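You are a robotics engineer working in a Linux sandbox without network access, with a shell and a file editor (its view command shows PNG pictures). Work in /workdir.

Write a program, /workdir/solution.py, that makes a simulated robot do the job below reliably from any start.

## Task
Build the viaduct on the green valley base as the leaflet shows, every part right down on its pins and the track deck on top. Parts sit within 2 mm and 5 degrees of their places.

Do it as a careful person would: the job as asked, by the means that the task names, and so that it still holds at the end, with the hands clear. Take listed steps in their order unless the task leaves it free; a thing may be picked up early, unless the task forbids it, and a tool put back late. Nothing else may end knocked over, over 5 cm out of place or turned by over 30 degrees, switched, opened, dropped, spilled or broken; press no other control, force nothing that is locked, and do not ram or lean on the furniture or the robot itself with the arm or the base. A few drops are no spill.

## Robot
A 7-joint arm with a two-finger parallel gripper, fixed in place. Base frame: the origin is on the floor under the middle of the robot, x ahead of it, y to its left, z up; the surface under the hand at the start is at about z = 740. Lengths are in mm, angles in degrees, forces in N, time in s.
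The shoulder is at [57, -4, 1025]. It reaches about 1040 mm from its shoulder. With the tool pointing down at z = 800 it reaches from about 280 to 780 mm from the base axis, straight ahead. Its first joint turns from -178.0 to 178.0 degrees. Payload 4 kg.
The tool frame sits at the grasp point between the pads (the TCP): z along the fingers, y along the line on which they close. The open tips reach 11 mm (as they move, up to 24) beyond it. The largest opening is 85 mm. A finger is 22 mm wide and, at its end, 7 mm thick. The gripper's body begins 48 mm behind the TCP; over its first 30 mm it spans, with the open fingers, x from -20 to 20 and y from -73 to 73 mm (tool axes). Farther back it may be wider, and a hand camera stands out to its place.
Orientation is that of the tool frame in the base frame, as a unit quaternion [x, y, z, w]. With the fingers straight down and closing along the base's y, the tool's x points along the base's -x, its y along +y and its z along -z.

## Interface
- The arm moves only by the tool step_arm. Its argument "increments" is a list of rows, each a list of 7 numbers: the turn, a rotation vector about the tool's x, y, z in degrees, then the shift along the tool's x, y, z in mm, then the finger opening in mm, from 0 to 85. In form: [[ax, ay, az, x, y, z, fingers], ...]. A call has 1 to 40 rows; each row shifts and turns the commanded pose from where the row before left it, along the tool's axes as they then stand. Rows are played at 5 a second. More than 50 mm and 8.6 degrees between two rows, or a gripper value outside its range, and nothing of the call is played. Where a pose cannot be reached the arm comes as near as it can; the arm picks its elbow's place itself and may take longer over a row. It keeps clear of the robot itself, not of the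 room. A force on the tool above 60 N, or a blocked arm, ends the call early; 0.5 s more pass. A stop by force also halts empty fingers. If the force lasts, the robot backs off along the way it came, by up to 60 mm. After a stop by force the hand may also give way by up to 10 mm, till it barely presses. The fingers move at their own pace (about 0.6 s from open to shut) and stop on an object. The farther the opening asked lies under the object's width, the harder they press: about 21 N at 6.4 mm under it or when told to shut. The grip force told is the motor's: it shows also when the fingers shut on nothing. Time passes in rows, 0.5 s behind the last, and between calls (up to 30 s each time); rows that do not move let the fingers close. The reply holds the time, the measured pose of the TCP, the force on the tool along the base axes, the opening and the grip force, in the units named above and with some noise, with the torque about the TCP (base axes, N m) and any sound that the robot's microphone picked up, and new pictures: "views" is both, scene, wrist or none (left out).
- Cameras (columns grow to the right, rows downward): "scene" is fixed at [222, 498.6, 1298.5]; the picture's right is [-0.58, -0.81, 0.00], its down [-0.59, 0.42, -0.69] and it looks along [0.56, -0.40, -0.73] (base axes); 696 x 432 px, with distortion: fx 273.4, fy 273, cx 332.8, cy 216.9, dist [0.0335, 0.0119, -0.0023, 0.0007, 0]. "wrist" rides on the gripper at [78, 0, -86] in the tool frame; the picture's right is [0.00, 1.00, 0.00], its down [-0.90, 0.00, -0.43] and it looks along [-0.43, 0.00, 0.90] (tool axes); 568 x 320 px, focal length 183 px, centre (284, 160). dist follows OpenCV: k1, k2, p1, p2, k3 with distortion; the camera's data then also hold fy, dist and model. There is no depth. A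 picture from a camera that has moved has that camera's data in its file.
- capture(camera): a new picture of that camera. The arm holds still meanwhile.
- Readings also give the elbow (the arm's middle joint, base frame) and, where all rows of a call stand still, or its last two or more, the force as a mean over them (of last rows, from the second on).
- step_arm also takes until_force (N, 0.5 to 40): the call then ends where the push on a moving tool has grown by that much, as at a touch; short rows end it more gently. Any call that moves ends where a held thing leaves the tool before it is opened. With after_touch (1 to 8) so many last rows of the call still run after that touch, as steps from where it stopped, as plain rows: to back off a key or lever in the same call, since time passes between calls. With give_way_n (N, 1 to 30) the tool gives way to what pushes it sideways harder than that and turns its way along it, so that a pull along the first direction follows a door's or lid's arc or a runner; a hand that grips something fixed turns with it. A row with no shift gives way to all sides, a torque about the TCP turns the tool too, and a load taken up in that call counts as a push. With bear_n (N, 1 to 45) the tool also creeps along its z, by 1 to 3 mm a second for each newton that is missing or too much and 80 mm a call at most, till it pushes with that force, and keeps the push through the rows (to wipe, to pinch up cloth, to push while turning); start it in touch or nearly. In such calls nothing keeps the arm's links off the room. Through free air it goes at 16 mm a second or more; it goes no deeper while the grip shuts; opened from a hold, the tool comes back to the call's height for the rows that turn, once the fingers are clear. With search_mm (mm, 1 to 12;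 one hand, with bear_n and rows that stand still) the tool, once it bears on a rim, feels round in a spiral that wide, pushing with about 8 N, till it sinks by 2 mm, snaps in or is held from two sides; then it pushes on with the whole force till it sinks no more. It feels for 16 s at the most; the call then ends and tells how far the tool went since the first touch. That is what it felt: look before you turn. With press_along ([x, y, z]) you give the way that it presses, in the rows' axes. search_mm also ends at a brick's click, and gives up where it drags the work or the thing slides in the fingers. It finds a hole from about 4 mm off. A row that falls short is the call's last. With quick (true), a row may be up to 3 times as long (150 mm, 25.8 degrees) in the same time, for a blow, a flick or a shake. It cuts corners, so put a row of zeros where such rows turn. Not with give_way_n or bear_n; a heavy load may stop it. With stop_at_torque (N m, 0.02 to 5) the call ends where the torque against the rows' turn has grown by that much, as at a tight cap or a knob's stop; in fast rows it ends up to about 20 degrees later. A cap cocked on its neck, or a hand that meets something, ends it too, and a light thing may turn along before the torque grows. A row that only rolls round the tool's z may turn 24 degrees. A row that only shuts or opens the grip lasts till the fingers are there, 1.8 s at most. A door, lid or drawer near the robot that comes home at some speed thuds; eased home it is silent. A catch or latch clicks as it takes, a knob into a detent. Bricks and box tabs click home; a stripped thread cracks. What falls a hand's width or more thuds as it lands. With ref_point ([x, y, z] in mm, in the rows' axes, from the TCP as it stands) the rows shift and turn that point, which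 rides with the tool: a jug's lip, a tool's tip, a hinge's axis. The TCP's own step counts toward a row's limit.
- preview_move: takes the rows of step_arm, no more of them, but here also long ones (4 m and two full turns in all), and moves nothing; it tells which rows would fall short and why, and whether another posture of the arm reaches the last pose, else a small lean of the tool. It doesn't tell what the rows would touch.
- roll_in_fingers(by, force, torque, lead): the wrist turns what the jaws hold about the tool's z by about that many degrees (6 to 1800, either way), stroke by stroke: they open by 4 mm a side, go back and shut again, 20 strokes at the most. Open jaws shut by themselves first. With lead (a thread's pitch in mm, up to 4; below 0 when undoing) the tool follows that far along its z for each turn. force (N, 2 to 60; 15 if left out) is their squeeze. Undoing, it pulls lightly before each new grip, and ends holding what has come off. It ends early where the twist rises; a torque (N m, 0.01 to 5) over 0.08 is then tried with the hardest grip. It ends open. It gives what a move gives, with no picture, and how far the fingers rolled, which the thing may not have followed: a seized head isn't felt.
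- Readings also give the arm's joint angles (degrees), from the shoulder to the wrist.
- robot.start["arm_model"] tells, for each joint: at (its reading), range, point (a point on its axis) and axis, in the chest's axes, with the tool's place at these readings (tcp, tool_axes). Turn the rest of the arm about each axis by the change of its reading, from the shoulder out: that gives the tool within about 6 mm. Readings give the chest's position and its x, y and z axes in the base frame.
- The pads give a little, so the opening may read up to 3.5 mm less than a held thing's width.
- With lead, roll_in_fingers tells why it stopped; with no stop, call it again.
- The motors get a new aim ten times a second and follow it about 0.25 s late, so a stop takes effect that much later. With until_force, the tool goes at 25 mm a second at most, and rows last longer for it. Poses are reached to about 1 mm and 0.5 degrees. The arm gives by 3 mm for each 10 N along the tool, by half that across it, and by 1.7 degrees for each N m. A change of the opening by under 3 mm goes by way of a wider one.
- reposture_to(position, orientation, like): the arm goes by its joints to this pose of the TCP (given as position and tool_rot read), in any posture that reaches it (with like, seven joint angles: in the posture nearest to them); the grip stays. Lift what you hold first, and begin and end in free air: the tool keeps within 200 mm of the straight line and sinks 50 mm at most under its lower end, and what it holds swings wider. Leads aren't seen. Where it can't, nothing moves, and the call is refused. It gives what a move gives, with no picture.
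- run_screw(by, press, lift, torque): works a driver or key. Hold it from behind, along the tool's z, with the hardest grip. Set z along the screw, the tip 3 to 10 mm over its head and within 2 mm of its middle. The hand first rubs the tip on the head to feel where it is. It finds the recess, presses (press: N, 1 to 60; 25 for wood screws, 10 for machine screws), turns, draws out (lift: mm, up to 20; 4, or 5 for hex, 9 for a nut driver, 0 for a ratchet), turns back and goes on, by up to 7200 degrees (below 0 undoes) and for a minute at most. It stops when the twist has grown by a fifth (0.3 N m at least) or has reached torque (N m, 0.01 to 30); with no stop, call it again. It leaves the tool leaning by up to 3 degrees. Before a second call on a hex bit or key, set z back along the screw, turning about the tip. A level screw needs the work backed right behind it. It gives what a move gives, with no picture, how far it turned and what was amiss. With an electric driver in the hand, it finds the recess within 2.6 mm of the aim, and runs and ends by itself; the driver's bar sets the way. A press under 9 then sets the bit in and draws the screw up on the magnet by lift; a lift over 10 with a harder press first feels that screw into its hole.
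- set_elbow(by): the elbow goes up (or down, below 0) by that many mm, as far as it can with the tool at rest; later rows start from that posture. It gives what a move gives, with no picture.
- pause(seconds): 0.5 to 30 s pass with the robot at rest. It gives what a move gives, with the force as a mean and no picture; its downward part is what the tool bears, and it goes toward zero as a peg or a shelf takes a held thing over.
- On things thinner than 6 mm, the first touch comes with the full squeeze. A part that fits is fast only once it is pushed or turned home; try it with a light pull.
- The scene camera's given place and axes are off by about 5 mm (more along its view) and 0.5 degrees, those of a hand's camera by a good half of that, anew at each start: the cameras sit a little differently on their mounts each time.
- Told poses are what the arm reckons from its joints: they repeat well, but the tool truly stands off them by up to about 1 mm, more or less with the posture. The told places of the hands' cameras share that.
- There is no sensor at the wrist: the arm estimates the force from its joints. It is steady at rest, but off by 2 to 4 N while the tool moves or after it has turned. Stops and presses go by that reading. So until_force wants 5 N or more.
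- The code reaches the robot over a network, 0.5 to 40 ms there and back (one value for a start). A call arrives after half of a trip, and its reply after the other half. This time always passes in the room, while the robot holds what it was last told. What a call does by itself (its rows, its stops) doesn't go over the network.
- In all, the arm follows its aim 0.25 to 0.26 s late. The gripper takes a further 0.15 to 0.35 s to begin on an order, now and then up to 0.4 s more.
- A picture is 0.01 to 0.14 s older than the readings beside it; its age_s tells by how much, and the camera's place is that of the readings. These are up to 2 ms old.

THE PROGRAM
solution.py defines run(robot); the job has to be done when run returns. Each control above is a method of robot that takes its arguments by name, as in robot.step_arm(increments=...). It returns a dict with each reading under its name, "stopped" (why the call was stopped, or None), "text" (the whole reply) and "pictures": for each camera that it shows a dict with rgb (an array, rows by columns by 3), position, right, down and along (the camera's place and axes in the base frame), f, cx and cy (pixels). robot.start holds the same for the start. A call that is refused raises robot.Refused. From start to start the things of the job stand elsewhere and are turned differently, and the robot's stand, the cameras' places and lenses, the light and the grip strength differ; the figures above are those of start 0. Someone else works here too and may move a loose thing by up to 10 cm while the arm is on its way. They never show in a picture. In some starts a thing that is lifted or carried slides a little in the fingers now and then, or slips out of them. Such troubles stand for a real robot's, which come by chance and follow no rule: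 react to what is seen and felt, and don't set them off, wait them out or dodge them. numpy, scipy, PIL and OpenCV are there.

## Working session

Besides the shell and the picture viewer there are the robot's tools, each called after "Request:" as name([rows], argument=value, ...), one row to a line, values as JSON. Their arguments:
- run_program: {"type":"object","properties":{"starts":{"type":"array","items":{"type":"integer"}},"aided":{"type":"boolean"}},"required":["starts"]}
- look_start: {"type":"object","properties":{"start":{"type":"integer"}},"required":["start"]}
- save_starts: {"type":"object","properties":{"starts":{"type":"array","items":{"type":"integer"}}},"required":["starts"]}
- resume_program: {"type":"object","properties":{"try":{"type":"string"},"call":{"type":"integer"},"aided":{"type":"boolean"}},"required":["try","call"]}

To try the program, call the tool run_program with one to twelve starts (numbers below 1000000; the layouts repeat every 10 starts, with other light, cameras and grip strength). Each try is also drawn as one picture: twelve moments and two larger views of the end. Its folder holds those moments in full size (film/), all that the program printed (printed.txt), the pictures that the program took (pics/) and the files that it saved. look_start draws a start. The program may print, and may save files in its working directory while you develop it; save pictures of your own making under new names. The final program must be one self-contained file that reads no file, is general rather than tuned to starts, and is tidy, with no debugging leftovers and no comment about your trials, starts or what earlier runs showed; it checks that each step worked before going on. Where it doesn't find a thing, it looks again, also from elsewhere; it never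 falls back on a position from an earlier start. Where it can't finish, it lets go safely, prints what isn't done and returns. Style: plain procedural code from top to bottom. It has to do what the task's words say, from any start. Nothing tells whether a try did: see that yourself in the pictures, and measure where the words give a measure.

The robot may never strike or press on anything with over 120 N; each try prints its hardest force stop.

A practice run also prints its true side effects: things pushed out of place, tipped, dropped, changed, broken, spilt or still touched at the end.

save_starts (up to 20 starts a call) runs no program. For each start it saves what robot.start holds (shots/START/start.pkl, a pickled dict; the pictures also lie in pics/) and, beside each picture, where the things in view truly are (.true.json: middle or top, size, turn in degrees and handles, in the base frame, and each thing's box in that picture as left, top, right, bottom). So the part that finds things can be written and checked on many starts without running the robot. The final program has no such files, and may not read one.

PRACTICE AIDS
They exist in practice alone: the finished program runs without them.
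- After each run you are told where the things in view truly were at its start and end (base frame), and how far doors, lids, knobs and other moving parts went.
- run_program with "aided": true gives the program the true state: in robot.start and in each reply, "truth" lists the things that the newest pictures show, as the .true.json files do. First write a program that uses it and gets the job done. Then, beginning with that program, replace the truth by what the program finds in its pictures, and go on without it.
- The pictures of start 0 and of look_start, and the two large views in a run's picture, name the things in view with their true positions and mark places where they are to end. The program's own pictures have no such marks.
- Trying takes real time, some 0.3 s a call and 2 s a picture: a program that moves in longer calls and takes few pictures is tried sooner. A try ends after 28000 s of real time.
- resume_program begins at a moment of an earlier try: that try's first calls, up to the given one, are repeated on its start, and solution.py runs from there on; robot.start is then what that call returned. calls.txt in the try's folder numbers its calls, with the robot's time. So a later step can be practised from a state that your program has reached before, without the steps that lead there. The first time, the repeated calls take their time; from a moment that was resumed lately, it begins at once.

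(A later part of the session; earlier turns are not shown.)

```bash
cd /workdir; cat src/s7_find.py 
```

```text
# ---------------------------------------------------------------- finding the parts

CELL = 3.0
PATCH_HEIGHT = 7.0
LEAST_TRUST = 0.45


def missing_kinds(job):
    kinds = [kind for kind, *_ in LEAFLET]
    for thing in job["built"] + job["loose"]:
        kinds.remove(thing["kind"])
    return kinds


def place_base(job, views):
    """Fits the base to the views, whichever way round it stands."""
    fits = []
    for yaw in (0, 180):
        base = {"kind": "base", "pose": job["front"] @ flat_pose(0, 0, 0, yaw)}
        base["pose"][2, 3] = job["table"]
        for moves in (level_moves(20, 3), level_moves(3, 0.5)):
            change, share, _ = fit_edges([base], [], views, moves)
            base["pose"] = change @ base["pose"]
        fits.append((share, yaw, base))
    share, yaw, base = max(fits)
    if share > 0.4:
        job.update(base=base, front=base["pose"] @ flat_pose(0, 0, 0, yaw))
        find_walls(job, views)
    return share > 0.4


def ground_height(job, points):
    """The height of the table or the base under each point."""
    x, y, _ = np.moveaxis(moved(inverse(job["base"]["pose"]), points), -1, 0)
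    return job["table"] + np.interp(x, VALLEY_X, VALLEY_Z, 0, 0) * (np.abs(y) < VALLEY_HALF_WIDTH)


def known_bulk(job):
    return [body for thing in job["built"] + job["loose"]
            for body in bodies_at(bulk_of(thing["kind"]), thing["pose"])]


def mark_unknown(job, view):
    """Marks the pixels that show neither the hand nor a known part, and how much each tells."""
    pixels = np.stack(np.indices(view["clear"].shape)[::-1], -1)
    ground = on_level(view, pixels.reshape(-1, 2), job["table"])
    before_wall = (wall_distance(job, ground) < 4).reshape(view["clear"].shape)
    view["unknown"] = view["clear"] & ~outline_mask(view, known_bulk(job), np.eye(4), 2)
    view["telling"] = np.float32(view["unknown"] * np.where(before_wall, 0.2, 1))
    view["clues"] = {}


def over_the_ground(job):
    """A grid of points a little above the table, the base and the known parts."""
    grid = table_grid(job, np.arange(-520, 520, CELL), np.arange(-540, 160, CELL))
    points, bodies = grid.reshape(-1, 3), known_bulk(job)
    points[:, 2] = ground_height(job, points) + PATCH_HEIGHT
    buried = np.arange(len(points))
    while len(buried):
        buried = buried[inside_any(bodies, points[buried] - (PATCH_HEIGHT - 1) * UP)]
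        points[buried] += 2 * UP
    return points.reshape(grid.shape)


def patches(job, views, colour):
    """Groups of points just above the ground where all views show something unknown."""
    grid = over_the_ground(job)
    points = grid.reshape(-1, 3)
    base = blockers([job["base"]])
    filled, empty = np.zeros((2, len(points)))
    looks = []
    for view in views:
        mark_unknown(job, view)
        pixels = project(view, points)
        nearness = ramp(length(points - view["camera"][:3, 3]), 700, 350)
        weight = look_up(view["unknown"], pixels) * nearness
        likeness = look_up(view["colours"][colour], pixels)
        filled += weight * likeness
        looks.append(weight * (1 - likeness))
    likely = (filled > 1.5) & (wall_distance(job, points) > 8)
    for view, look in zip(views, looks):
        empty[likely] += look[likely] * ~is_hidden(base, points[likely], view["camera"][:3, 3])
    solid_cells = (likely & (empty < 0.22 * filled)).reshape(grid.shape[:2])
    labels, count = ndimage.label(ndimage.binary_opening(solid_cells, np.ones((3, 3))))
    return [grid[labels == label] for label in range(1, count + 1)]


def edge_field(view):
    """The picture's edges as complex numbers: their strength, and twice the angle of their normal."""
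    level = np.log(cv2.GaussianBlur(view["rgb"], (0, 0), 0.8) + 6)
    down, right = np.gradient(3 * level - 2 * level.mean(-1, keepdims=True), axis=(0, 1))
    edges = ((right + 1j * down) ** 2).sum(-1)
    return edges / (np.abs(edges) + 0.08 ** 2 + ndimage.gaussian_filter(np.abs(edges), 1.5))


def clues(view, colour):
    """For each pixel, how well a part of this colour may cover it, and the edge that it shows."""
    if colour not in view["clues"]:
        likeness, telling = view["colours"][colour], view["telling"]
        outside = ndimage.distance_transform_edt((likeness < 0.5) & (telling > 0))
        edges = ndimage.gaussian_filter(edge_field(view) * view["unknown"], 1.2)
        layers = [0.5 * likeness * telling - np.minimum(outside, 12) / 4, edges.real, edges.imag]
        view["clues"][colour] = np.float32(np.stack(layers, -1))
    return view["clues"][colour]


def rough_scores(views, kind, frames):
    """For each of many poses of a part, how well its edges agree with the clues."""
    shape = SHAPES[kind]
    edges = shape["main edges"][np.linspace(0, len(shape["main edges"]) - 1, 60).astype(int)]
    points = np.float32(np.c_[np.r_[edges[:, :3], edges[:, :3] + unit(edges[:, 3:6])], np.ones(120)])
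    scores = np.zeros(len(frames))
    for view in views:
        in_camera = inverse(view["camera"]) @ frames
        x, y, z = np.float32(in_camera[:, :3].swapaxes(0, 1)) @ points.T
        flat = (x + 1j * y) / np.maximum(z, 1) * np.float32(view["focal"][0])
        pixels, along = flat[:, :60] + complex(*view["centre"]), flat[:, 60:] - flat[:, :60]
        seen = cv2.remap(clues(view, shape["colour"]), pixels.real.copy(), pixels.imag.copy(),
                         cv2.INTER_LINEAR)
        eyes = -np.einsum("nij,ni->nj", in_camera[:, :3, :3], in_camera[:, :3, 3])
        one, other = (eyes @ normals.T > (normals * edges[:, :3]).sum(1)
                      for normals in (edges[:, 6:9], edges[:, 9:12]))
        along = along ** 2 / (np.abs(along) ** 2 + 0.02)
        crossing = seen[..., 1] * along.real + seen[..., 2] * along.imag
        scores += (seen[..., 0] - 4 * crossing * (one | other)).mean(1)
    return scores


def many_poses(positions, turns):
    frames = np.tile(np.eye(4), (len(turns), 1, 1))
    frames[:, :3, :3] = Rotation.from_rotvec(turns).as_matrix()
    frames[:, :3, 3] = positions
    return frames


def sunk_by(job, corners):
    """How far a part with these corners lies in the table or the base; grazing it doesn't count."""
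    inward = 4 * unit(corners.mean(-2, keepdims=True) - corners)
    return (ground_height(job, corners + inward) - corners[..., 2]).max(-1)


def shaken(job, kind, frames, amount, any_way_up):
    """The poses, each moved at random by about that many mm, but not into the ground."""
    shape = SHAPES[kind]
    shifts, turns = job["random"].normal(0, amount, (2, len(frames), 3))
    if not any_way_up:
        shifts[:, 2] = turns[:, :2] = 0
    turns /= np.sqrt(shape["size"] @ shape["size"] - shape["size"] ** 2) / 2
    frames = frames @ many_poses(shape["middle"] + shifts, turns) @ pose(-shape["middle"])
    sunk = sunk_by(job, shape["corners"] @ frames[:, :3, :3].swapaxes(1, 2) + frames[:, None, :3, 3])
    frames[:, 2, 3] += np.maximum(sunk, 0) if any_way_up else sunk
    return frames


def first_guesses(job, kind, patch, any_way_up):
    """Many poses in which a part rests on the ground and covers some of a patch."""
    shape, random = SHAPES[kind], job["random"]
    rests = np.repeat(shape["rests"] if any_way_up else shape["rests"][:1], 1500, axis=0)
    places = patch[random.integers(len(patch), size=len(rests))] - PATCH_HEIGHT * UP
    frames = many_poses(places, np.outer(random.uniform(0, 2 * np.pi, len(rests)), UP)) @ rests
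    offsets = random.uniform(-0.4, 0.4, (len(rests), 3)) * shape["size"]
    frames[:, :2, 3] += np.einsum("nij,nj->ni", frames[:, :2, :3], offsets)
    return shaken(job, kind, frames, 4, any_way_up)


def climb(job, views, kind, frames, amounts, any_way_up):
    """Betters each pose by random steps of these sizes. Gives the poses, the best first."""
    for amount in amounts:
        tries = np.concatenate([frames, shaken(job, kind, np.tile(frames, (15, 1, 1)), amount, any_way_up)])
        scores = rough_scores(views, kind, tries).reshape(-1, len(frames))
        frames = tries[scores.argmax(0) * len(frames) + np.arange(len(frames))]
    return frames[np.argsort(-scores.max(0))]


def refitted(job, views, thing, moves):
    """The part with its edges laid on the views, their amount and the trust in the fit."""
    others = all_but(known_things(job), thing)
    for some_moves in moves:
        change, share, amount = fit_edges([thing], others, views, some_moves)
        thing = dict(thing, pose=change @ thing["pose"])
    return dict(thing, amount=amount, trust=share * colour_share(thing, others, views))


def track_on_top(views, deck):
    """How well the views show the dark track on the deck's top and red steel on its underside."""
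    points = lattice(around(160, 20), (-3, 3), (0, 10))
    agrees = [[1.0]]
    for view in views:
        shown = points[in_sight(view, blockers([deck]), moved(deck["pose"], points))]
        red = look_up(view["colours"]["red"], project(view, moved(deck["pose"], shown)))
        agrees.append(np.where(shown[:, 2] > 0, 1 - red, red))
    return np.concatenate(agrees).mean()


def may_lean(job, thing):
    """How likely a leaning pose is: it has to be out of the ground and propped by something."""
    shape = SHAPES[thing["kind"]]
    if sunk_by(job, moved(thing["pose"], shape["corners"])) > 3:
        return 0.6
    return 0.94 if clearance(obstacles(job), moved(thing["pose"], shape["skin"])) < 3 else 0.82


def merit(views, thing):
    """How much of the unknown in the views a fitted part explains."""
    covered = 0.0
    for view in views:
        inside = outline_mask(view, bulk_of(thing["kind"]), thing["pose"])
        likeness = view["colours"][SHAPES[thing["kind"]]["colour"]]
        covered += (2 * likeness[inside] - 1) @ view["telling"][inside]
    return covered + 30 * thing["amount"] * (thing["trust"] - 0.4)


def settle(job, views, thing):
    """Fits a part as lying flat on the ground or, if that is worse, as leaning."""
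    shape, frame = SHAPES[thing["kind"]], thing["pose"]
    rest = max(shape["rests"], key=lambda rest: rest[2, :3] @ frame[2, :3])
    flat = flat_pose(*middle_of(thing)[:2], ground_height(job, middle_of(thing)),
                     heading((frame @ inverse(rest))[:3, 0])) @ rest
    fit = refitted(job, views, dict(thing, pose=flat), [level_moves(3, turn_for(thing, 6))])
    if not np.allclose(flat, frame):
        leaning = refitted(job, views, thing, [any_moves(thing, 1.5)] * 2)
        leaning["trust"] *= may_lean(job, leaning)
        fit = max(fit, leaning, key=lambda fit: fit["trust"])
    if thing["kind"] == "deck":
        fit["trust"] *= ramp(track_on_top(views, fit), -0.7, 0.7)
    return dict(fit, merit=merit(views, fit))


def fit_patch(job, views, patch, kind, any_way_up):
    """The part of this kind that explains a patch best."""
    middle = SHAPES[kind]["middle"]
    frames = first_guesses(job, kind, patch, any_way_up)
    frames = frames[np.argsort(-rough_scores(views, kind, frames))[:len(frames) // 100]]
    best = climb(job, views, kind, frames, np.geomspace(6, 0.8, 18 if any_way_up else 8), any_way_up)[0]
    turns = Rotation.create_group("O" if any_way_up else "C4").as_rotvec()
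    frames = climb(job, views, kind, best @ many_poses(middle, turns) @ pose(-middle),
                   np.geomspace(2, 0.4, 12 if any_way_up else 5), any_way_up)
    return max((settle(job, views, {"kind": kind, "pose": frame}) for frame in frames[:8]),
               key=lambda thing: thing["merit"])


def nearest_views(job, views, points):
    """The few nearest views in which neither the hand nor the base hides most of the points."""
    planes = blockers([job["base"]])
    return sorted((view for view in views if in_sight(view, planes, points).mean() > 0.5),
                  key=lambda view: length(view["camera"][:3, 3] - points.mean(0)))[:6]


def name_patch(job, views, patch, any_way_up):
    """The missing parts that a patch may show, the likeliest first."""
    views = nearest_views(job, views, patch[::7])
    span = 2 * length(patch - patch.mean(0)).max()
    least, most = (0.15, np.inf) if any_way_up else (0.3, 2.6)
    fits = []
    for kind in sorted(set(missing_kinds(job))) if len(views) > any_way_up else ():
        shape = SHAPES[kind]
        likeness = np.mean([look_up(view["colours"][shape["colour"]], project(view, patch))
                            for view in views])
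        if likeness > least and least < span / length(shape["size"]) < most:
            fits.append(fit_patch(job, views, patch, kind, any_way_up))
    return sorted(fits, key=lambda thing: -thing["merit"])


def place_is_taken(job, thing):
    """Whether a part would lie in a known one, or where a thing that is not of the kit lies."""
    middle, skin = middle_of(thing), moved(thing["pose"], SHAPES[thing["kind"]]["skin"])
    return (any(depth_outside(body, skin).min() < -3.5 for body in known_bulk(job))
            or any(length(middle_of(other) - middle) < 10 for other in job["built"] + job["loose"])
            or any(depth_outside(body, middle) < 6 for body in job["foreign"]))


def least_trust(job):
    return LEAST_TRUST - 0.02 * min(job["misses"], 5)


def find_parts(job, views, any_way_up):
    """Adds the missing parts that the views show to the loose ones."""
    while missing_kinds(job):
        named = [name_patch(job, views, patch, any_way_up) for patch in patches(job, views, "part")
                 if inside_any(job["foreign"], patch).mean() < 0.9]
        count = len(job["loose"])
        for thing in sorted((fits[0] for fits in named if fits), key=lambda thing: -thing["trust"]):
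            if (thing["trust"] > least_trust(job) and thing["kind"] in missing_kinds(job)
                    and not place_is_taken(job, thing)):
                job["loose"].append(thing)
        job.setdefault("dbg", []).append(named)  # DBG
        if len(job["loose"]) == count:
            break


def map_clutter(job, views):
    """Covers whatever else lies on the table with low blocks that the hand keeps out of."""
    tile = 12.0
    job["clutter"] = []
    known = obstacles(job)
    cells = np.concatenate([np.zeros((0, 3)), *patches(job, views, "not table")])
    tiles = np.unique(np.floor(moved(inverse(job["front"]), cells)[:, :2] / tile), axis=0) * tile
    strips = []
    for x, y in tiles:
        centre = moved(job["front"], [(x + tile / 2, y + tile / 2, 7)])
        if clearance(known, centre) > 20 and wall_distance(job, centre)[0] > 30:
            if strips and strips[-1][0] == x and strips[-1][2] >= y - tile:
                strips[-1][2] = y + tile
            else:
                strips.append([x, y, y + tile])
    job["clutter"] = bodies_at([block((x, x + tile), ys, (0, 30)) for x, *ys in strips], job["front"])
    if not missing_kinds(job):
        job["foreign"] = job["foreign"] or job["clutter"]
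```

```bash
cd /workdir; cat src/s8_plan.py 
```

```text
# ---------------------------------------------------------------- planning grips

WIDEST_GRIP = 76.0
LEAST_ROOM = 1.0


def grip_on(points, across, tilt, offset, depth):
    """The pads round a cloud of points: the tool's pose, the width and the smaller contact area.

    They close along 'across', stand 'offset' from the middle and reach 'depth' below the top.
    There is no grip where they would meet a wedge and squeeze it out.
    """
    ahead = unit(np.cross(UP, across))
    tool = np.eye(4)
    tool[:3, :3] = np.stack([ahead, across, np.cross(ahead, across)], 1)
    tool = tool @ pose(turn=(0, tilt, 0))
    along = points @ ahead - offset - ((points @ ahead).min() + (points @ ahead).max()) / 2
    near = points[np.abs(along) < 11]
    lowest = max(near[:, 2].max() - depth, near[:, 2].min() + 2)
    centre = near.mean(0) - along[np.abs(along) < 11].mean() * ahead
    centre[2] = (lowest + near[:, 2].max()) / 2
    corner = 11 * abs(tool[2, 0]) + (np.ptp(near @ across) / 2 + 10) * abs(across[2])
    tool[:3, 3] = centre + tool[:3, 2] * (lowest + corner - centre[2]) / tool[2, 2]
    x, y, z = moved(inverse(tool), points).T
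    y, *further_out = (y[(np.abs(x - aside) < 11) & (z < -out)]
                       for aside, out in ((0, 0), (0, 4), (-4, 0), (4, 0)))
    if (min(map(len, further_out)) < 4 or np.ptp(y) > WIDEST_GRIP
            or min(map(np.ptp, further_out)) < np.ptp(y) - 2.5):
        return None, 0.0, 0.0
    area = 2.0 * min((y < y.min() + 0.3).sum(), (y > y.max() - 0.3).sum())
    return tool @ pose((0, (y.min() + y.max()) / 2, -tip_reach(np.ptp(y)))), np.ptp(y), area


def list_grips(points, directions, tilts, least_offset=0.0, extra_cost=0.0):
    """Grips on a cloud of points: each with its cost, the tool's pose, width and contact area."""
    grips = []
    height = np.ptp(points[:, 2])
    for across in directions:
        spare = min(np.ptp(points @ unit(np.cross(UP, across))) / 2 - 9, 45)
        offsets = around(spare, 12) if spare > 5 else around(least_offset, 3)
        depths = (24, 17, 10) if height > 20 else (max(height - 2, 1), 0.6 * height)
        for tilt, offset, depth in itertools.product(tilts, offsets, depths):
            tool, width, area = grip_on(points, across, tilt, offset, depth)
            cost = (extra_cost + ((tilt - 5) / 35) ** 2 + (offset / 16) ** 2 + 4 * abs(across[2])
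                    + 2 * (1 - depth / depths[0]) + 120 / (area + 30))
            if width:
                grips.append({"cost": cost, "tool": tool, "width": width, "area": area})
    return grips


def square_grips(thing, axes, tilts, least_offset=0.0):
    """Grips with the pads flat on the part's faces."""
    points = moved(thing["pose"], skin_points(bulk_of(thing["kind"]), 2))
    directions = [side * thing["pose"][:3, axis] for axis in axes for side in (-1, 1)
                  if abs(thing["pose"][2, axis]) < 0.75]
    return list_grips(points, directions, tilts, least_offset)


def rough_grips(thing):
    """Grips that only serve to get a part out of a tight spot: askew, or on a side wall."""
    bodies = bodies_at(bulk_of(thing["kind"]), thing["pose"])
    is_channel = thing["kind"] in ("girder", "deck")
    yaws = heading(thing["pose"][:3, 0]) + np.arange(90, 450, 180 if is_channel else 15)
    directions = [(flat_pose(0, 0, 0, yaw) @ pose(turn=(0, roll, 0)))[:3, 0]
                  for yaw in yaws for roll in (around(30, 10) if is_channel else around(14, 7))]
    return [grip for group in ([bodies[1:2], bodies[2:3]] if is_channel else [bodies])
            for grip in list_grips(skin_points(group, 2), directions, around(45, 15), 0, 3.0)]


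def stand_at(job, things, tool, width, gaps, most_lean):
    """How the hand can stand at a grip: the cost, the pose brought into reach and the opening."""
    pivot = moved(tool, (0, 0, 16))
    lifted, lean = leaned_into_reach(raised(tool, 6), pivot + 6 * UP)
    tool = raised(lifted, -6)
    found = lean <= most_lean and best_posture(job, hover(tool, 70)) and best_posture(job, tool)
    over_table = moved(tool, hand_points(job, width)[0])[:, 2].min() > job["table"] + 0.8
    options = []
    for gap in gaps if found and over_table else ():
        room = hand_room(job, things, tool, width + 2 * gap)
        if room >= LEAST_ROOM:
            cost = found[1] + 0.6 * lean + (max(8 - room, 0) / 4) ** 2 + (gaps[0] - gap) / 4
            options.append((cost, tool, min(width + 2 * gap, 85)))
        if not -4 < room < 8:
            break
    return min(options, key=lambda option: option[0], default=None)


def fouls(job, thing, grip):
    """Whether a pad would bear on one of the part's pins, or the rest of the hand on the part."""
    shape, in_hand = SHAPES[thing["kind"]], inverse(grip["tool"]) @ thing["pose"]
    pins = [corner for body in shape["bodies"] if body["is_pin"] for corner in body["corners"]]
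    x, y, z = moved(in_hand, np.reshape(pins, (-1, 3))).T
    on_pad = (np.abs(x) < 13) & (np.abs(y) > grip["width"] / 2) & (z < tip_reach(grip["width"]) + 2)
    rest = moved(inverse(in_hand), hand_points(job, grip["width"])[1])
    return on_pad.any() or any(depth_outside(body, rest).min() < 4 for body in shape["bodies"])


def hidden_share(job, planes, thing, tool):
    """How much of a part other things hide from the camera when the tool is at a pose."""
    corners = np.concatenate([body["corners"] for body in bulk_of(thing["kind"])])
    return is_hidden(planes, moved(thing["pose"], corners), (tool @ job["mount"])[:3, 3]).mean()


def times_tried(job, tool):
    """How often the hand has already stood much like this for the present step."""
    return sum(length((tool - other)[:3, 3]) < 25 and length(turn_of(inverse(other) @ tool)) < 25
               for other in job["tried"])


def best_plan(job, thing, grips, goals, limit=np.inf):
    """The cheapest way, below a limit, to take a thing to one of the goals, or None."""
    things, planes = obstacles(job, thing), blockers(all_but(known_things(job), thing))
    best = None
    for grip in sorted(grips, key=lambda grip: grip["cost"]):
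        if grip["cost"] >= limit - 0.3:
            break
        pick = stand_at(job, things, grip["tool"], grip["width"], (6, 3.5, 2), 3)
        if not pick or fouls(job, thing, grip):
            continue
        picking = (grip["cost"] + pick[0] + 4 * hidden_share(job, planes, thing, pick[1])
                   + times_tried(job, pick[1]) ** 2)
        for extra, goal in goals:
            tool = goal @ inverse(thing["pose"]) @ grip["tool"]
            cost = picking + extra + (angle_between(tool[:3, 2], -UP) / 45) ** 2
            place = (cost < limit and tool[2, 2] < -0.5
                     and stand_at(job, things, tool, grip["width"], (5, 3), 6))
            if place and cost + place[0] < limit:
                limit = cost + place[0]
                best = {"cost": limit, "thing": thing, "width": grip["width"], "goal": goal,
                        "in hand": inverse(grip["tool"]) @ thing["pose"],
                        "pick": pick[1], "opening": pick[2], "place": place[1], "release": place[2]}
    return best


def steps_left(job):
    done = [thing["step"] for thing in job["built"]]
    return [step for step in LEAFLET if step not in done]


def seat_of(job, step):
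    _, x, z, yaw = step
    return job["base"]["pose"] @ flat_pose(x, 0, z, yaw)


def plan_fitting(job, step, candidates):
    """The best way to take one of these parts straight to its seat, or None."""
    kind = step[0]
    goals = [(0, seat_of(job, step) @ flat_pose(0, 0, 0, yaw))
             for yaw in ((0,) if kind == "abutment" else (0, 180))]
    best = None
    for thing in candidates:
        if thing["kind"] == kind and turns_to_upright(kind, thing["pose"]) == 0:
            grips = [grip for grip in square_grips(thing, SHAPES[kind]["grip_axes"], around(40, 10))
                     if grip["area"] > 50]
            best = best_plan(job, thing, grips, goals, best["cost"] if best else np.inf) or best
    return best


def turns_to_upright(kind, frame):
    """How many quarter turns in the fingers it takes to stand a part up."""
    if frame[2, 2] > 0.995:
        return 0
    level_axis = np.abs(frame[2, :2]).argmin()
    can_turn = frame[2, 2] > -0.3 and SHAPES[kind]["size"][level_axis] < WIDEST_GRIP
    return 1 if can_turn or frame[2, 2] > 0.7 else 2


def free_spots(job, thing):
    """A few places in the middle of the work area that have the most room round them."""
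    things = obstacles(job, thing)
    places = table_grid(job, around(220, 20), np.arange(-380, -130, 20)).reshape(-1, 3)
    room = (things["planes"] @ np.c_[places + 5 * UP, np.ones(len(places))].T).max(1).min(0)
    worth = (np.minimum(np.minimum(room, wall_distance(job, places) - 70), 110)
             - 0.2 * np.abs(length(places[:, :2]) - 530))
    spots = []
    for _ in range(3):
        spots.append(places[worth.argmax()])
        worth[length(places - spots[-1]) < 90] = -np.inf
    return spots


def awkwardness(job, things, kind, goal):
    """The cost of a part's heading for its next move: to its seat, or one more quarter turn."""
    turns = turns_to_upright(kind, goal)
    if turns == 0:
        due = next(step for step in steps_left(job) if step[0] == kind)
        return angle_between(goal[:3, 0], seat_of(job, due)[:3, 0]) / 120
    lean = -goal[:3, 2] if turns == 1 else goal[:3, 0]
    tool = tool_pose(moved(goal, SHAPES[kind]["middle"]) + 30 * UP, heading(lean), 50)
    return (stand_at(job, things, tool, 40, (6,), 0) or [4.0])[0]


def parking_goals(job, thing, frames):
    """Poses at the free spots, each with a cost, for a part that lies as in one of the frames."""
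    shape, things = SHAPES[thing["kind"]], obstacles(job, thing)
    goals = []
    for (rank, spot), frame in itertools.product(enumerate(free_spots(job, thing)), frames):
        low = [*moved(frame, shape["middle"])[:2], moved(frame, shape["corners"])[:, 2].min()]
        straight = heading(job["front"][:3, 0]) - heading(frame[:3, 0])
        for turn in range(0, 360, 30):
            goal = flat_pose(*spot, straight + turn) @ pose(-np.array(low)) @ frame
            skin = moved(goal, shape["skin"])
            if min(clearance(things, skin), wall_distance(job, skin).min()) > 12:
                goals.append((0.4 * rank + awkwardness(job, things, thing["kind"], goal), goal))
    return sorted(goals, key=lambda goal: goal[0])


def plan_parking(job, thing, limit):
    """A way to take a part to a free spot, if it can be, nearer to upright; or None."""
    kind = thing["kind"]
    turns = turns_to_upright(kind, thing["pose"])
    grips = square_grips(thing, (0, 1, 2), np.arange(-45, 56, 10), 9)
    better = [rest for rest in SHAPES[kind]["rests"] if turns_to_upright(kind, rest) < turns]
    plan = best_plan(job, thing, grips, parking_goals(job, thing, better), limit + 3) if better else None
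    return plan or best_plan(job, thing, grips + rough_grips(thing),
                             parking_goals(job, thing, [thing["pose"]]), limit)


def open_ground(job, point):
    """Where a part at this point is best shoved to: along the base, past its end or to the middle."""
    x, y, _ = moved(inverse(job["front"]), point)
    if abs(x) < max(VALLEY_X) + 25 and y > VALLEY_HALF_WIDTH:
        ends = moved(job["front"], [(-300, y, 0), (300, y, 0)])
        return ends[(length(ends - point) - 2 * wall_distance(job, ends)).argmin()]
    beside_base = abs(x) > max(VALLEY_X) and y > -1.5 * VALLEY_HALF_WIDTH
    return moved(job["front"], (np.sign(x) * 280, y - 130, 0) if beside_base else (x / 2, -240, 0))


def fingers_behind(job, skin, way, turned):
    """The shut hand, turned as given, with its tips low behind a part; and how high they touch it."""
    points = moved(turned, hand_points(job, 0)[0])
    lift = skin[:, 2].min() + 3 - points[:, 2].min()
    low = points[points[:, 2] + lift < skin[:, 2].max()]
    front = low[low @ way > (low @ way).max() - 2].mean(0)
    behind = skin.mean(0) + way * (((skin - skin.mean(0)) @ way).min() - 5)
    return pose((*(behind - front)[:2], lift)) @ turned, front[2] + lift - skin[:, 2].min()


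def plan_shoving(job, thing):
    """A way to shove a part that can't be gripped toward open ground, or None."""
    things = obstacles(job, thing)
    skin = moved(thing["pose"], skin_points(bulk_of(thing["kind"]), 4))
    needed = min(clearance(things, skin + 3 * UP), 4) - 1
    inward = heading(open_ground(job, middle_of(thing)) - middle_of(thing))

    def shove_at(turn, side, tilt, roll):
        way = flat_pose(0, 0, 0, inward + turn)[:3, 0]
        turned = tool_pose((0, 0, 0), inward + side, tilt) @ pose(turn=(roll, 0, 0))
        return way, *fingers_behind(job, skin, way, turned)

    def trouble(way, tool, far):
        tool = pose(far * way) @ tool
        found = best_posture(job, raised(tool, 6)) and best_posture(job, hover(tool, 70))
        return ((found[1] if found else 30 + leaned_into_reach(tool, tip_of(tool))[1])
                + (max(8 - hand_room(job, things, tool, 0), 0) / 4) ** 2
                + 3 * max(needed - clearance(things, skin + 3 * UP + far * way), 0))

    def cost(angles):
        way, tool, height = shove_at(*angles)
        return (np.sum((angles / (25, np.inf, 40, 30)) ** 2) + height / 8
                + times_tried(job, tool) ** 2 + max(trouble(way, tool, far) for far in (0, 30)))

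    best = differential_evolution(cost, [(-60, 60), (0, 360), (-55, 55), (-42, 42)],
                                  strategy="rand1bin", maxiter=45, popsize=20, recombination=0.9,
                                  seed=job["random"], polish=False)
    way, tool, _ = shove_at(*best.x)
    far = 30
    while far < 70 and trouble(way, tool, far + 10) < max(trouble(way, tool, 30), 3):
        far += 10
    plan = {"cost": best.fun, "thing": thing, "pick": tool, "opening": 0, "shove": far * way}
    return plan if best.fun < 14 else None


def plans_to_put_down(job):
    """A few ways to set the held part down as it lay before: at free spots, then at its old one."""
    thing, plans = job["held"], []
    things = obstacles(job, thing)
    for extra, goal in parking_goals(job, thing, [thing["pose"]]) + [(3, thing["pose"])]:
        place = stand_at(job, things, goal @ inverse(job["in hand"]), job["opening"], (5, 3, 2), 6)
        if place:
            plans.append({"cost": extra + place[0], "place": place[1], "release": place[2]})
    return sorted(plans, key=lambda plan: plan["cost"])[::5]


def plan_step(job, step):
    """The next move toward a step and its plan: to fit a part, or else to get at one."""
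    seated = {"kind": step[0], "pose": seat_of(job, step)}
    in_the_way = [thing for thing in job["loose"] if gap_between(seated, thing) < 16]
    candidates = in_the_way or [thing for thing in job["loose"] if thing["kind"] == step[0]]
    plan = len(in_the_way) < 2 and plan_fitting(job, step, candidates)
    if plan:
        return "fit", plan
    neighbours = [other for thing in candidates
                  for other in sorted(job["loose"], key=lambda other: gap_between(thing, other))
                  if other["kind"] != thing["kind"] and gap_between(thing, other) < 80]
    for thing in candidates + neighbours:
        plan = (plan_parking(job, thing, 9 - job["misses"]) or plan_shoving(job, thing)
                or plan_parking(job, thing, np.inf))
        if plan:
            return "shove" if "shove" in plan else "park", plan
    return None, None


def gap_between(thing, other):
    skin = moved(inverse(other["pose"]) @ thing["pose"], SHAPES[thing["kind"]]["skin"])
    return min(depth_outside(body, skin).min() for body in bulk_of(other["kind"]))
```

```bash
cd /workdir; cat src/s9_run.py 
```

```text
# ---------------------------------------------------------------- keeping track of the parts

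def note(job, *a): a[0] == "STEP" and "_keep" in globals() and _keep(job); print(f"[{len(globals().get('_LOG', [])) - 1}]", *[np.round(x, 2) if isinstance(x, (float, np.floating)) else x for x in a])  # DBG
def dd(a, b): e = inverse(a) @ b; return np.r_[e[:3, 3], turn_of(e)]  # DBG
def all_but(things, *left_out):
    return [thing for thing in things if not any(thing is other for other in left_out)]


def lose(job, thing, place):
    """Notes that a part is no longer where it was thought to be, and where to look for it."""
    job["loose"] = all_but(job["loose"], thing)
    job["lost at"].append(np.array([*place[:2], job["table"]]))


def looks_gone(job, thing, views):
    return colour_share(thing, all_but(known_things(job), thing), views, unseen=1.0) < 0.55


def forget_gone(job, views):
    """Drops the loose parts whose places the views show empty, and tells whether there were any."""
    gone = [thing for thing in job["loose"] if looks_gone(job, thing, views)]
    for thing in gone:
        note(job, "GONE", thing["kind"], middle_of(thing), colour_share(thing, all_but(known_things(job), thing), views, unseen=1.0))  # DBG
        lose(job, thing, middle_of(thing))
    return bool(gone)


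def review(job, views):
    """Fits the loose parts anew where the views show them well, and finds those that have moved."""
    forget_gone(job, views)
    for thing in list(job["loose"]):
        near = [view for view in nearest_views(job, views, middle_of(thing)[None])
                if length(view["camera"][:3, 3] - middle_of(thing)) < 380]
        if len(near) > 1:
            fit = refitted(job, near, thing, [level_moves(2, turn_for(thing, 3))])
            if fit["trust"] < max(least_trust(job), 0.75 * thing["trust"]):
                note(job, "MOVED", thing["kind"], middle_of(thing), thing["trust"], fit["trust"])  # DBG
                lose(job, thing, middle_of(thing))
    find_parts(job, views, True)


def look_round(job, place):
    """Pictures of a place from above and from four sides."""
    views = []
    for offset in ((0, 0), (-90, -70), (-90, 70), (90, 70), (90, -70)):
        target = place + job["front"][:3, :2] @ offset
        tilt = np.interp(length(target[:2]), (400, 800), (0, 20))
        wished = vantage(job, target, heading(place), tilt, 250)
        target += (off_the_walls(job, wished) - wished)[:3, 3]
        views += look_at(job, target, heading(place), tilt, 250)
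    return views


def search(job, kind):
    """Looks for lost parts where they were last seen and, if that fails, all over."""
    if not job["lost at"] and any(thing["kind"] == kind for thing in job["loose"]):
        return
    set_grip(job, 0)
    for _ in range(4):
        if job["lost at"] and missing_kinds(job):
            views = look_round(job, job["lost at"].pop(0))
            review(job, views)
            note(job, "searched", len(views), missing_kinds(job), [(t["kind"], middle_of(t), t["pose"][2, :3], round(t["trust"], 2)) for t in job["loose"][-1:]])  # DBG
    if missing_kinds(job):
        views = survey(job)
        review(job, views)
        map_clutter(job, views)
        note(job, "surveyed", len(views), missing_kinds(job), [(t["kind"], middle_of(t), t["pose"][2, :3], round(t["trust"], 2)) for t in job["loose"][-1:]])  # DBG
    job["lost at"] = []


# ---------------------------------------------------------------- checking the work

def sight_work(job, view, others):
    """The small change of pose that lays the base, and what stands on it, on this picture."""
    moves = np.diag([1, 1, 1, 0, 0, 0.15])[[0, 1, 2, 5]]
    return fit_edges([job["base"]] + job["built"], others, [view], moves)[0]


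def is_seated(thing):
    """Whether a part was seen at its seat with no corner higher than it should be."""
    corners = SHAPES[thing["kind"]]["corners"]
    errors = moved(thing["pose"], corners) - moved(thing["seat"], corners)
    return (thing["trust"] > 0.8 * LEAST_TRUST and errors[:, 2].max() < 2.0
            and length(errors.mean(0)[:2]) < 2.5)


def measure_at_seat(job, thing, views, moves):
    """Fits a part near its seat, in views that are lined up on the rest of the work."""
    thing["pose"] = thing["seat"]
    others = all_but(known_things(job), thing)
    views = [dict(view, camera=inverse(sight_work(job, view, [thing])) @ view["camera"])
             for view in views]
    for some_moves in moves:
        change, share, _ = fit_edges([thing], others, views, some_moves)
        thing["pose"] = change @ thing["pose"]
    thing["trust"] = share * colour_share(thing, others, views)
    note(job, "  seated?", thing["kind"].split()[-1], dd(thing["seat"], thing["pose"]), is_seated(thing), share, thing["trust"])  # DBG


def inspect(job, thing):
    """Measures a part at its seat from near by, from the side and from above."""
    shape, away = SHAPES[thing["kind"]], heading(job["front"][:3, 1])
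    to_end = 0.45 * shape["size"][0] * job["front"][:3, 0]
    set_grip(job, 0)
    views = []
    for side, tilt in itertools.product((-1, 1), (55, 20)):
        point = moved(thing["seat"], shape["middle"]) + side * to_end
        views += look_at(job, point, away + 15 * side, tilt, 170)
    all_ways = np.diag([1.5] * 3 + [turn_for(thing, 4)] * 3)
    measure_at_seat(job, thing, views, [np.diag([6, 6, 10, 0, 0, 0])[:3], all_ways, all_ways])


def check_seat(job, thing, views):
    """Counts a part as built if it is seen to sit; else it is loose where it lies, or lost."""
    job["built"] = all_but(job["built"], thing)
    job["loose"] = all_but(job["loose"], thing) + [thing]
    measure_at_seat(job, thing, views, [level_moves(3, turn_for(thing, 3))])
    if thing["kind"] == "deck" or not is_seated(thing):
        inspect(job, thing)
    if is_seated(thing):
        job["loose"] = all_but(job["loose"], thing)
        job["built"].append(thing)
    elif thing["trust"] < LEAST_TRUST:
        lose(job, thing, thing["seat"][:3, 3])


def check_work(job):
    """Looks along the viaduct from its side and checks each part of it again."""
    away = heading(job["front"][:3, 1])
    set_grip(job, 0)
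    views = []
    for x in (-150, -50, 50, 150):
        views += look_at(job, moved(job["front"], (x, 0, 65)), away, 55, 210)
    note(job, "CHECK", len(views))  # DBG
    for thing in list(job["built"]):
        near = [view for view in views if length(view["camera"][:3, 3] - middle_of(thing)) < 290]
        if near:
            check_seat(job, thing, near)


# ---------------------------------------------------------------- handling

TOUCH, PUSH = 8.0, 15.0
LONG_PARTS = ("girder", "deck")


def feel_to(job, goal, force=TOUCH):
    """Moves the tool slowly till it is there or touches something, and gives the height left."""
    step = 3 if length(goal[:3, 3] - job["tool"][:3, 3]) < 40 else 5
    slide(job, goal, step=step, until_force=force)
    return job["tool"][2, 3] - goal[2, 3]


def rise(job):
    """Lifts the hand, gently at first, over the loose parts."""
    slide(job, hover(job["tool"], 12), step=6)
    slide(job, hover(job["tool"], max(job["table"] + 95 - tip_of(job["tool"])[2], 40)), step=20)


def let_go(job, opening):
    set_grip(job, opening)
    job["held"] = None
    rise(job)


def holds(job):
    """Whether the part is still in the fingers; one that has slipped out is noted as lost."""
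    if job["held"] and job["reply"]["stopped"]:
        set_grip(job, 0)
    if job["held"] and job["opening"] < 0.5 * job["gripped"]["width"]:
        note(job, "SLIPPED", job["tool"][:3, 3])  # DBG
        lose(job, job["held"], tip_of(job["tool"]))
        job["held"] = None
    return bool(job["held"])


def backed_off(job, tool):
    """A pose over the loose parts from which the camera sees what is to come between the fingers."""
    things = obstacles(job)
    height = max(job["table"] + 95 - tip_of(tool)[2], 50)
    for share in (1, 0.5, 0):
        shift = tool[:3, 2] * (1, 1, 0) * share * height / tool[2, 2]
        above = hover(pose(shift) @ tool, height)
        if best_posture(job, above) and room_at(job, things, above) > 10:
            break
    return above


def sight_part(job, thing):
    """Looks closely at a loose part. Gives the change of its pose, or None if things have moved."""
    view = snap(job)
    if forget_gone(job, [view]):
        return None
    change, share, amount = fit_edges([thing], all_but(known_things(job), thing), [view],
                                      level_moves(4, turn_for(thing, 5)))
    note(job, "  look", dd(thing["pose"], change @ thing["pose"])[[0, 1, 5]], share)  # DBG
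    if amount and share < least_trust(job):
        lose(job, thing, middle_of(thing))
        return None
    thing["pose"] = change @ thing["pose"]
    return change


def squared(in_hand, planned):
    """A part's pose in the hand once the pads have centred it and turned it flat against them."""
    error = in_hand @ inverse(planned)
    x, _, z = moved(error, (0, 0, 15)) - (0, 0, 15)
    return pose((x, 0, z)) @ turned_about(planned, (0, 0, 15), (0, turn_of(error)[1], 0))


def edge_patterns(view, clouds):
    """For each cloud of points, the strength and direction of the picture's edges at them."""
    edges = edge_field(view)
    patterns = np.array([ndimage.map_coordinates(edges, project(view, points).T[::-1], order=1)
                         for points in clouds])
    return unit(patterns - patterns.sum(1, keepdims=True) / max(patterns.shape[1], 1))


def grip_record(job, view):
    """How the part sits and looks between the fingers before it is lifted."""
    part = dict(job["held"], pose=view["tool"] @ job["in hand"])
    planes = blockers(all_but(known_things(job), job["held"]) + [part])
    points = moved(part["pose"], skin_points(SHAPES[part["kind"]]["bodies"], 1.2))
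    points = points[length(points - view["camera"][:3, 3]) < 200]
    points = points[in_sight(view, planes, points)]
    return {"in hand": job["in hand"], "width": job["opening"],
            "points": moved(inverse(view["tool"]), points), "edges": edge_patterns(view, [points])[0]}


def slid_by(job, view):
    """How far the part has slid down since it was gripped, or None if it has moved otherwise."""
    def likeness(tools):
        clouds = [moved(tool, job["gripped"]["points"]) for tool in tools]
        return (edge_patterns(view, clouds) @ job["gripped"]["edges"].conj()).real

    drops = np.arange(-8, 10, 0.25)
    straight = likeness([raised(view["tool"], -drop) for drop in drops])
    askew = likeness([raised(view["tool"], -drop) @ turned_about(pose((x, 0, 0)), (x, 0, 15), (0, tilt, 0))
                      for drop, x, tilt in lattice(range(-3, 9), around(3, 1.5), (-10, -5, 5, 10))])
    note(job, "  slide", drops[straight.argmax()], straight.max(), askew.max())  # DBG
    return drops[straight.argmax()] if straight.max() > max(0.42, askew.max() - 0.05) else None


def measure_in_hand(job, view):
    """Finds how the part sits in the fingers now, and tells whether it can be fitted so."""
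    drop = slid_by(job, view)
    if drop is None or (abs(drop) > 1 and job["held"]["kind"] in LONG_PARTS):
        return False
    part = dict(job["held"], pose=raised(view["tool"], -drop) @ job["gripped"]["in hand"])
    change, share, _ = fit_edges([part], [], [view], level_moves(1.5, turn_for(part, 1)))
    error = inverse(part["pose"]) @ change @ part["pose"]
    note(job, "  hand", dd(np.eye(4), error)[[0, 1, 5]], share)  # DBG
    job["in hand"] = inverse(view["tool"]) @ part["pose"] @ pose(error[:3, 3] / 2, turn_of(error) / 2)
    return share > least_trust(job)


def reach_for(job, plan):
    """Looks closely at the part and lowers the fingers to it. Tells whether they are there."""
    thing = plan["thing"]
    set_grip(job, plan["opening"])
    change = sight_part(job, thing) if travel(job, backed_off(job, plan["pick"])) else None
    if change is None:
        note(job, "NO PICK")  # DBG
        return False
    goal = change @ plan["pick"]
    if feel_to(job, raised(goal, 30)) < 3 and feel_to(job, goal) < 3:
        return True
    note(job, "BAD REACH", dd(goal, job["tool"]), job["reply"]["contact_force"])  # DBG
    back_away(job, plan)
    return False


def back_away(job, plan):
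    """Leaves a part that was not where, or not as, it was expected."""
    let_go(job, plan["opening"])
    lose(job, plan["thing"], middle_of(plan["thing"]))
    job["misses"] += 1


def shove(job, plan):
    feel_to(job, pose(plan["shove"]) @ job["tool"])
    rise(job)
    lose(job, plan["thing"], middle_of(plan["thing"]) + plan["shove"])


def draw_out(job):
    """Draws the held part out toward the robot if it lies under the girders."""
    corners = SHAPES[job["held"]["kind"]]["corners"]
    x, y, z = moved(inverse(job["front"]) @ job["held"]["pose"], corners).T
    spanned = any(thing["kind"] == "girder" for thing in job["built"])
    if spanned and y.min() < 20 and y.max() > -20 and z.mean() < 80 and abs(x.mean()) < 170:
        feel_to(job, raised(job["tool"], 8))
        feel_to(job, pose(-(y.max() + 22) * job["front"][:3, 1]) @ job["tool"])


def pick(job, plan, squarely):
    """Grips the part that is between the fingers, lifts it and tells whether it is held."""
    set_grip(job, 0)
    view = snap(job)
    note(job, "  grip", job["opening"], plan["width"])  # DBG
    if not (0.8 if squarely else 0.6) * plan["width"] < job["opening"] < plan["width"] + 4:
        note(job, "BAD GRIP")  # DBG
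        back_away(job, plan)
        return False
    in_hand = inverse(job["tool"]) @ plan["thing"]["pose"]
    job["held"] = plan["thing"]
    job["in hand"] = squared(in_hand, plan["in hand"]) if squarely else in_hand
    job["gripped"] = grip_record(job, view)
    draw_out(job)
    rise(job)
    return holds(job)


def carry(job, goal):
    """Takes the held part to a pose and tells whether it has arrived there."""
    for _ in range(2):
        arrived = travel(job, goal)
        if not holds(job):
            return False
        if arrived:
            return True
        note(job, "NO WAY")  # DBG
    return False


def park(job, plan):
    """Sets the held part down at a free spot, where it is then looked for."""
    thing = job["held"]
    if carry(job, hover(plan["place"], 85)):
        slide(job, raised(plan["place"], 40), step=15)
        left = feel_to(job, raised(plan["place"], -1.5))
        note(job, "parked", left)  # DBG
        let_go(job, plan["release"])
        lose(job, thing, tip_of(plan["place"]))


def lower_on(job, seat):
    """Lowers the held part on a seat by feel and gives how far above the seat it comes to rest.

    Girders and the deck go down a little aside, clear of what stands at one of their ends. A part
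    that sticks on the tapers of its pins is pushed on.
    """
    def tool_at(aside, height):
        shifted = pose(aside * job["base"]["pose"][:3, 0] + 6 * UP) @ seat
        leaned = leaned_into_reach(shifted @ inverse(job["in hand"]), shifted[:3, 3])[0]
        return raised(leaned, height - 6)

    def height():
        return (job["tool"] @ job["in hand"] - seat)[2, 3]

    kind, aside = job["held"]["kind"], 0.0
    if kind == "deck":
        feel_to(job, tool_at(2, -4))
        if height() > 4.3:
            return height()
        aside = -0.5
        feel_to(job, tool_at(aside, height()))
    elif kind == "girder" and sum(step[0] == kind for step in steps_left(job)) > 1:
        feel_to(job, tool_at(2.5, 10))
        feel_to(job, tool_at(0, 7))
    feel_to(job, tool_at(aside, -5))
    if kind not in LONG_PARTS and 2 < height() < 7.3:
        note(job, "  PUSH", height())  # DBG
        feel_to(job, raised(job["tool"], -height() - 3), PUSH)
        if not measure_in_hand(job, snap(job)):
            return np.inf
    return height()


def fit_on(job, plan, step):
    """Lowers the held part on its pins, trying a little to the sides if it doesn't go down."""
    thing = job["held"]
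    thing.update(seat=plan["goal"], step=step)
    for attempt in range(4) if carry(job, hover(plan["place"], 30)) else ():
        view = snap(job)
        if not (holds(job) and measure_in_hand(job, view)):
            break
        seat = sight_work(job, view, [dict(thing, pose=view["tool"] @ job["in hand"])]) @ plan["goal"]
        seat[2, 3] = plan["goal"][2, 3]
        spread = min(0.8 + 0.15 * job["misses"], 2.4) if attempt else 0.0
        nudge = moved(flat_pose(0, 0, 0, 137.5 * job["misses"]), (spread, 0, 0))
        height = lower_on(job, pose(nudge) @ seat)
        note(job, "  lowered", nudge[:2], height, dd(plan["goal"], job["tool"] @ job["in hand"]), job["reply"]["contact_force"])  # DBG
        if not holds(job):
            break
        if -3.5 < height < 2:
            set_grip(job, plan["release"])
            job["held"] = None
            break
        job["misses"] += 1
        slide(job, hover(job["tool"], 30 + (plan["place"] - job["tool"])[2, 3]), step=8)
    if not job["held"] and length((job["tool"] - plan["place"])[:2, 3]) < 40:
        rise(job)
        check_seat(job, thing, [snap(job)])


def put_aside(job):
    """Gets rid of a part that could not be fitted: at a free spot, or else where it came from."""
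    for plan in plans_to_put_down(job) if holds(job) else ():
        park(job, plan)
        if not job["held"]:
            break


# ---------------------------------------------------------------- the job

MOST_MOVES_FOR_A_STEP = 14


def new_job(robot):
    job = {"robot": robot, "table": 740.0, "calibrated": False, "wood": None, "walls": [],
           "base": None, "built": [], "loose": [], "held": None, "lost at": [], "surveys": 0, "misses": 0,
           "foreign": [], "tried": [], "hand points": {}, "random": np.random.default_rng(0), "grip": 85.0, "middle": np.array([470.0, 0.0])}
    job["clutter"] = [block((-1500, 1500), (-1500, 1500), (0, job["table"] + 100))]
    take_in(job, robot.start)
    job["mount"] = inverse(job["tool"]) @ told_pose(robot.start["pictures"]["wrist"])
    return job


def take_stock(job):
    """Finds the base, the walls and the parts, and tells whether building can begin."""
    set_grip(job, 0)
    for _ in range(3) if seek_base(job) else ():
        views = survey(job)
        if calibrate(job, views) and place_base(job, views):
            find_parts(job, views, False)
            map_clutter(job, views)
            note(job, "stock", missing_kinds(job), job["table"], job["mount"][:3, 3], dd(np.eye(4), job["base"]["pose"]), min(t["trust"] for t in job["loose"]))  # DBG
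            return True
    return False


def make_move(job, step):
    """Does one thing toward a step. Parts that can't be got at are looked for anew."""
    search(job, step[0])
    move, plan = plan_step(job, step)
    note(job, "STEP", step[:2], move, plan and (plan["thing"]["kind"], middle_of(plan["thing"])[:2].round(), plan["thing"]["pose"][2, :3].round(1), round(plan["cost"], 1)))  # DBG
    if not move:
        job["loose"] = [thing for thing in job["loose"] if thing["kind"] != step[0]]
        job["misses"] += 1
        return
    job["tried"].append(plan["pick"])
    if not reach_for(job, plan):
        return
    if move == "shove":
        shove(job, plan)
    elif move == "park" and pick(job, plan, False):
        park(job, plan)
    elif move == "fit" and pick(job, plan, True):
        fit_on(job, plan, step)
    put_aside(job)
    if job["built"] and not job["held"] and (step in steps_left(job) or not steps_left(job)):
        check_work(job)


def build(job):
    """Works through the leaflet until it is done or one step has had all its tries."""
    moves = {step: 0 for step in LEAFLET}
    while steps_left(job) and not job["held"]:
        step = steps_left(job)[0]
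        if moves[step] == MOST_MOVES_FOR_A_STEP:
            break
        if moves[step] == 0:
            job.update(misses=0, tried=[])
        moves[step] += 1
        make_move(job, step)


def run(robot):
    job = new_job(robot)
    if take_stock(job):
        build(job)
        travel(job, tool_pose([*job["middle"], job["table"] + 220], heading(job["middle"]), 0))
    else:
        print("The valley base was not found.")
    for kind, x, *_ in steps_left(job):
        print(f"Not done: the {kind} at {x} mm from the middle of the base.")
    if not steps_left(job):
        print("The viaduct is built.")
```

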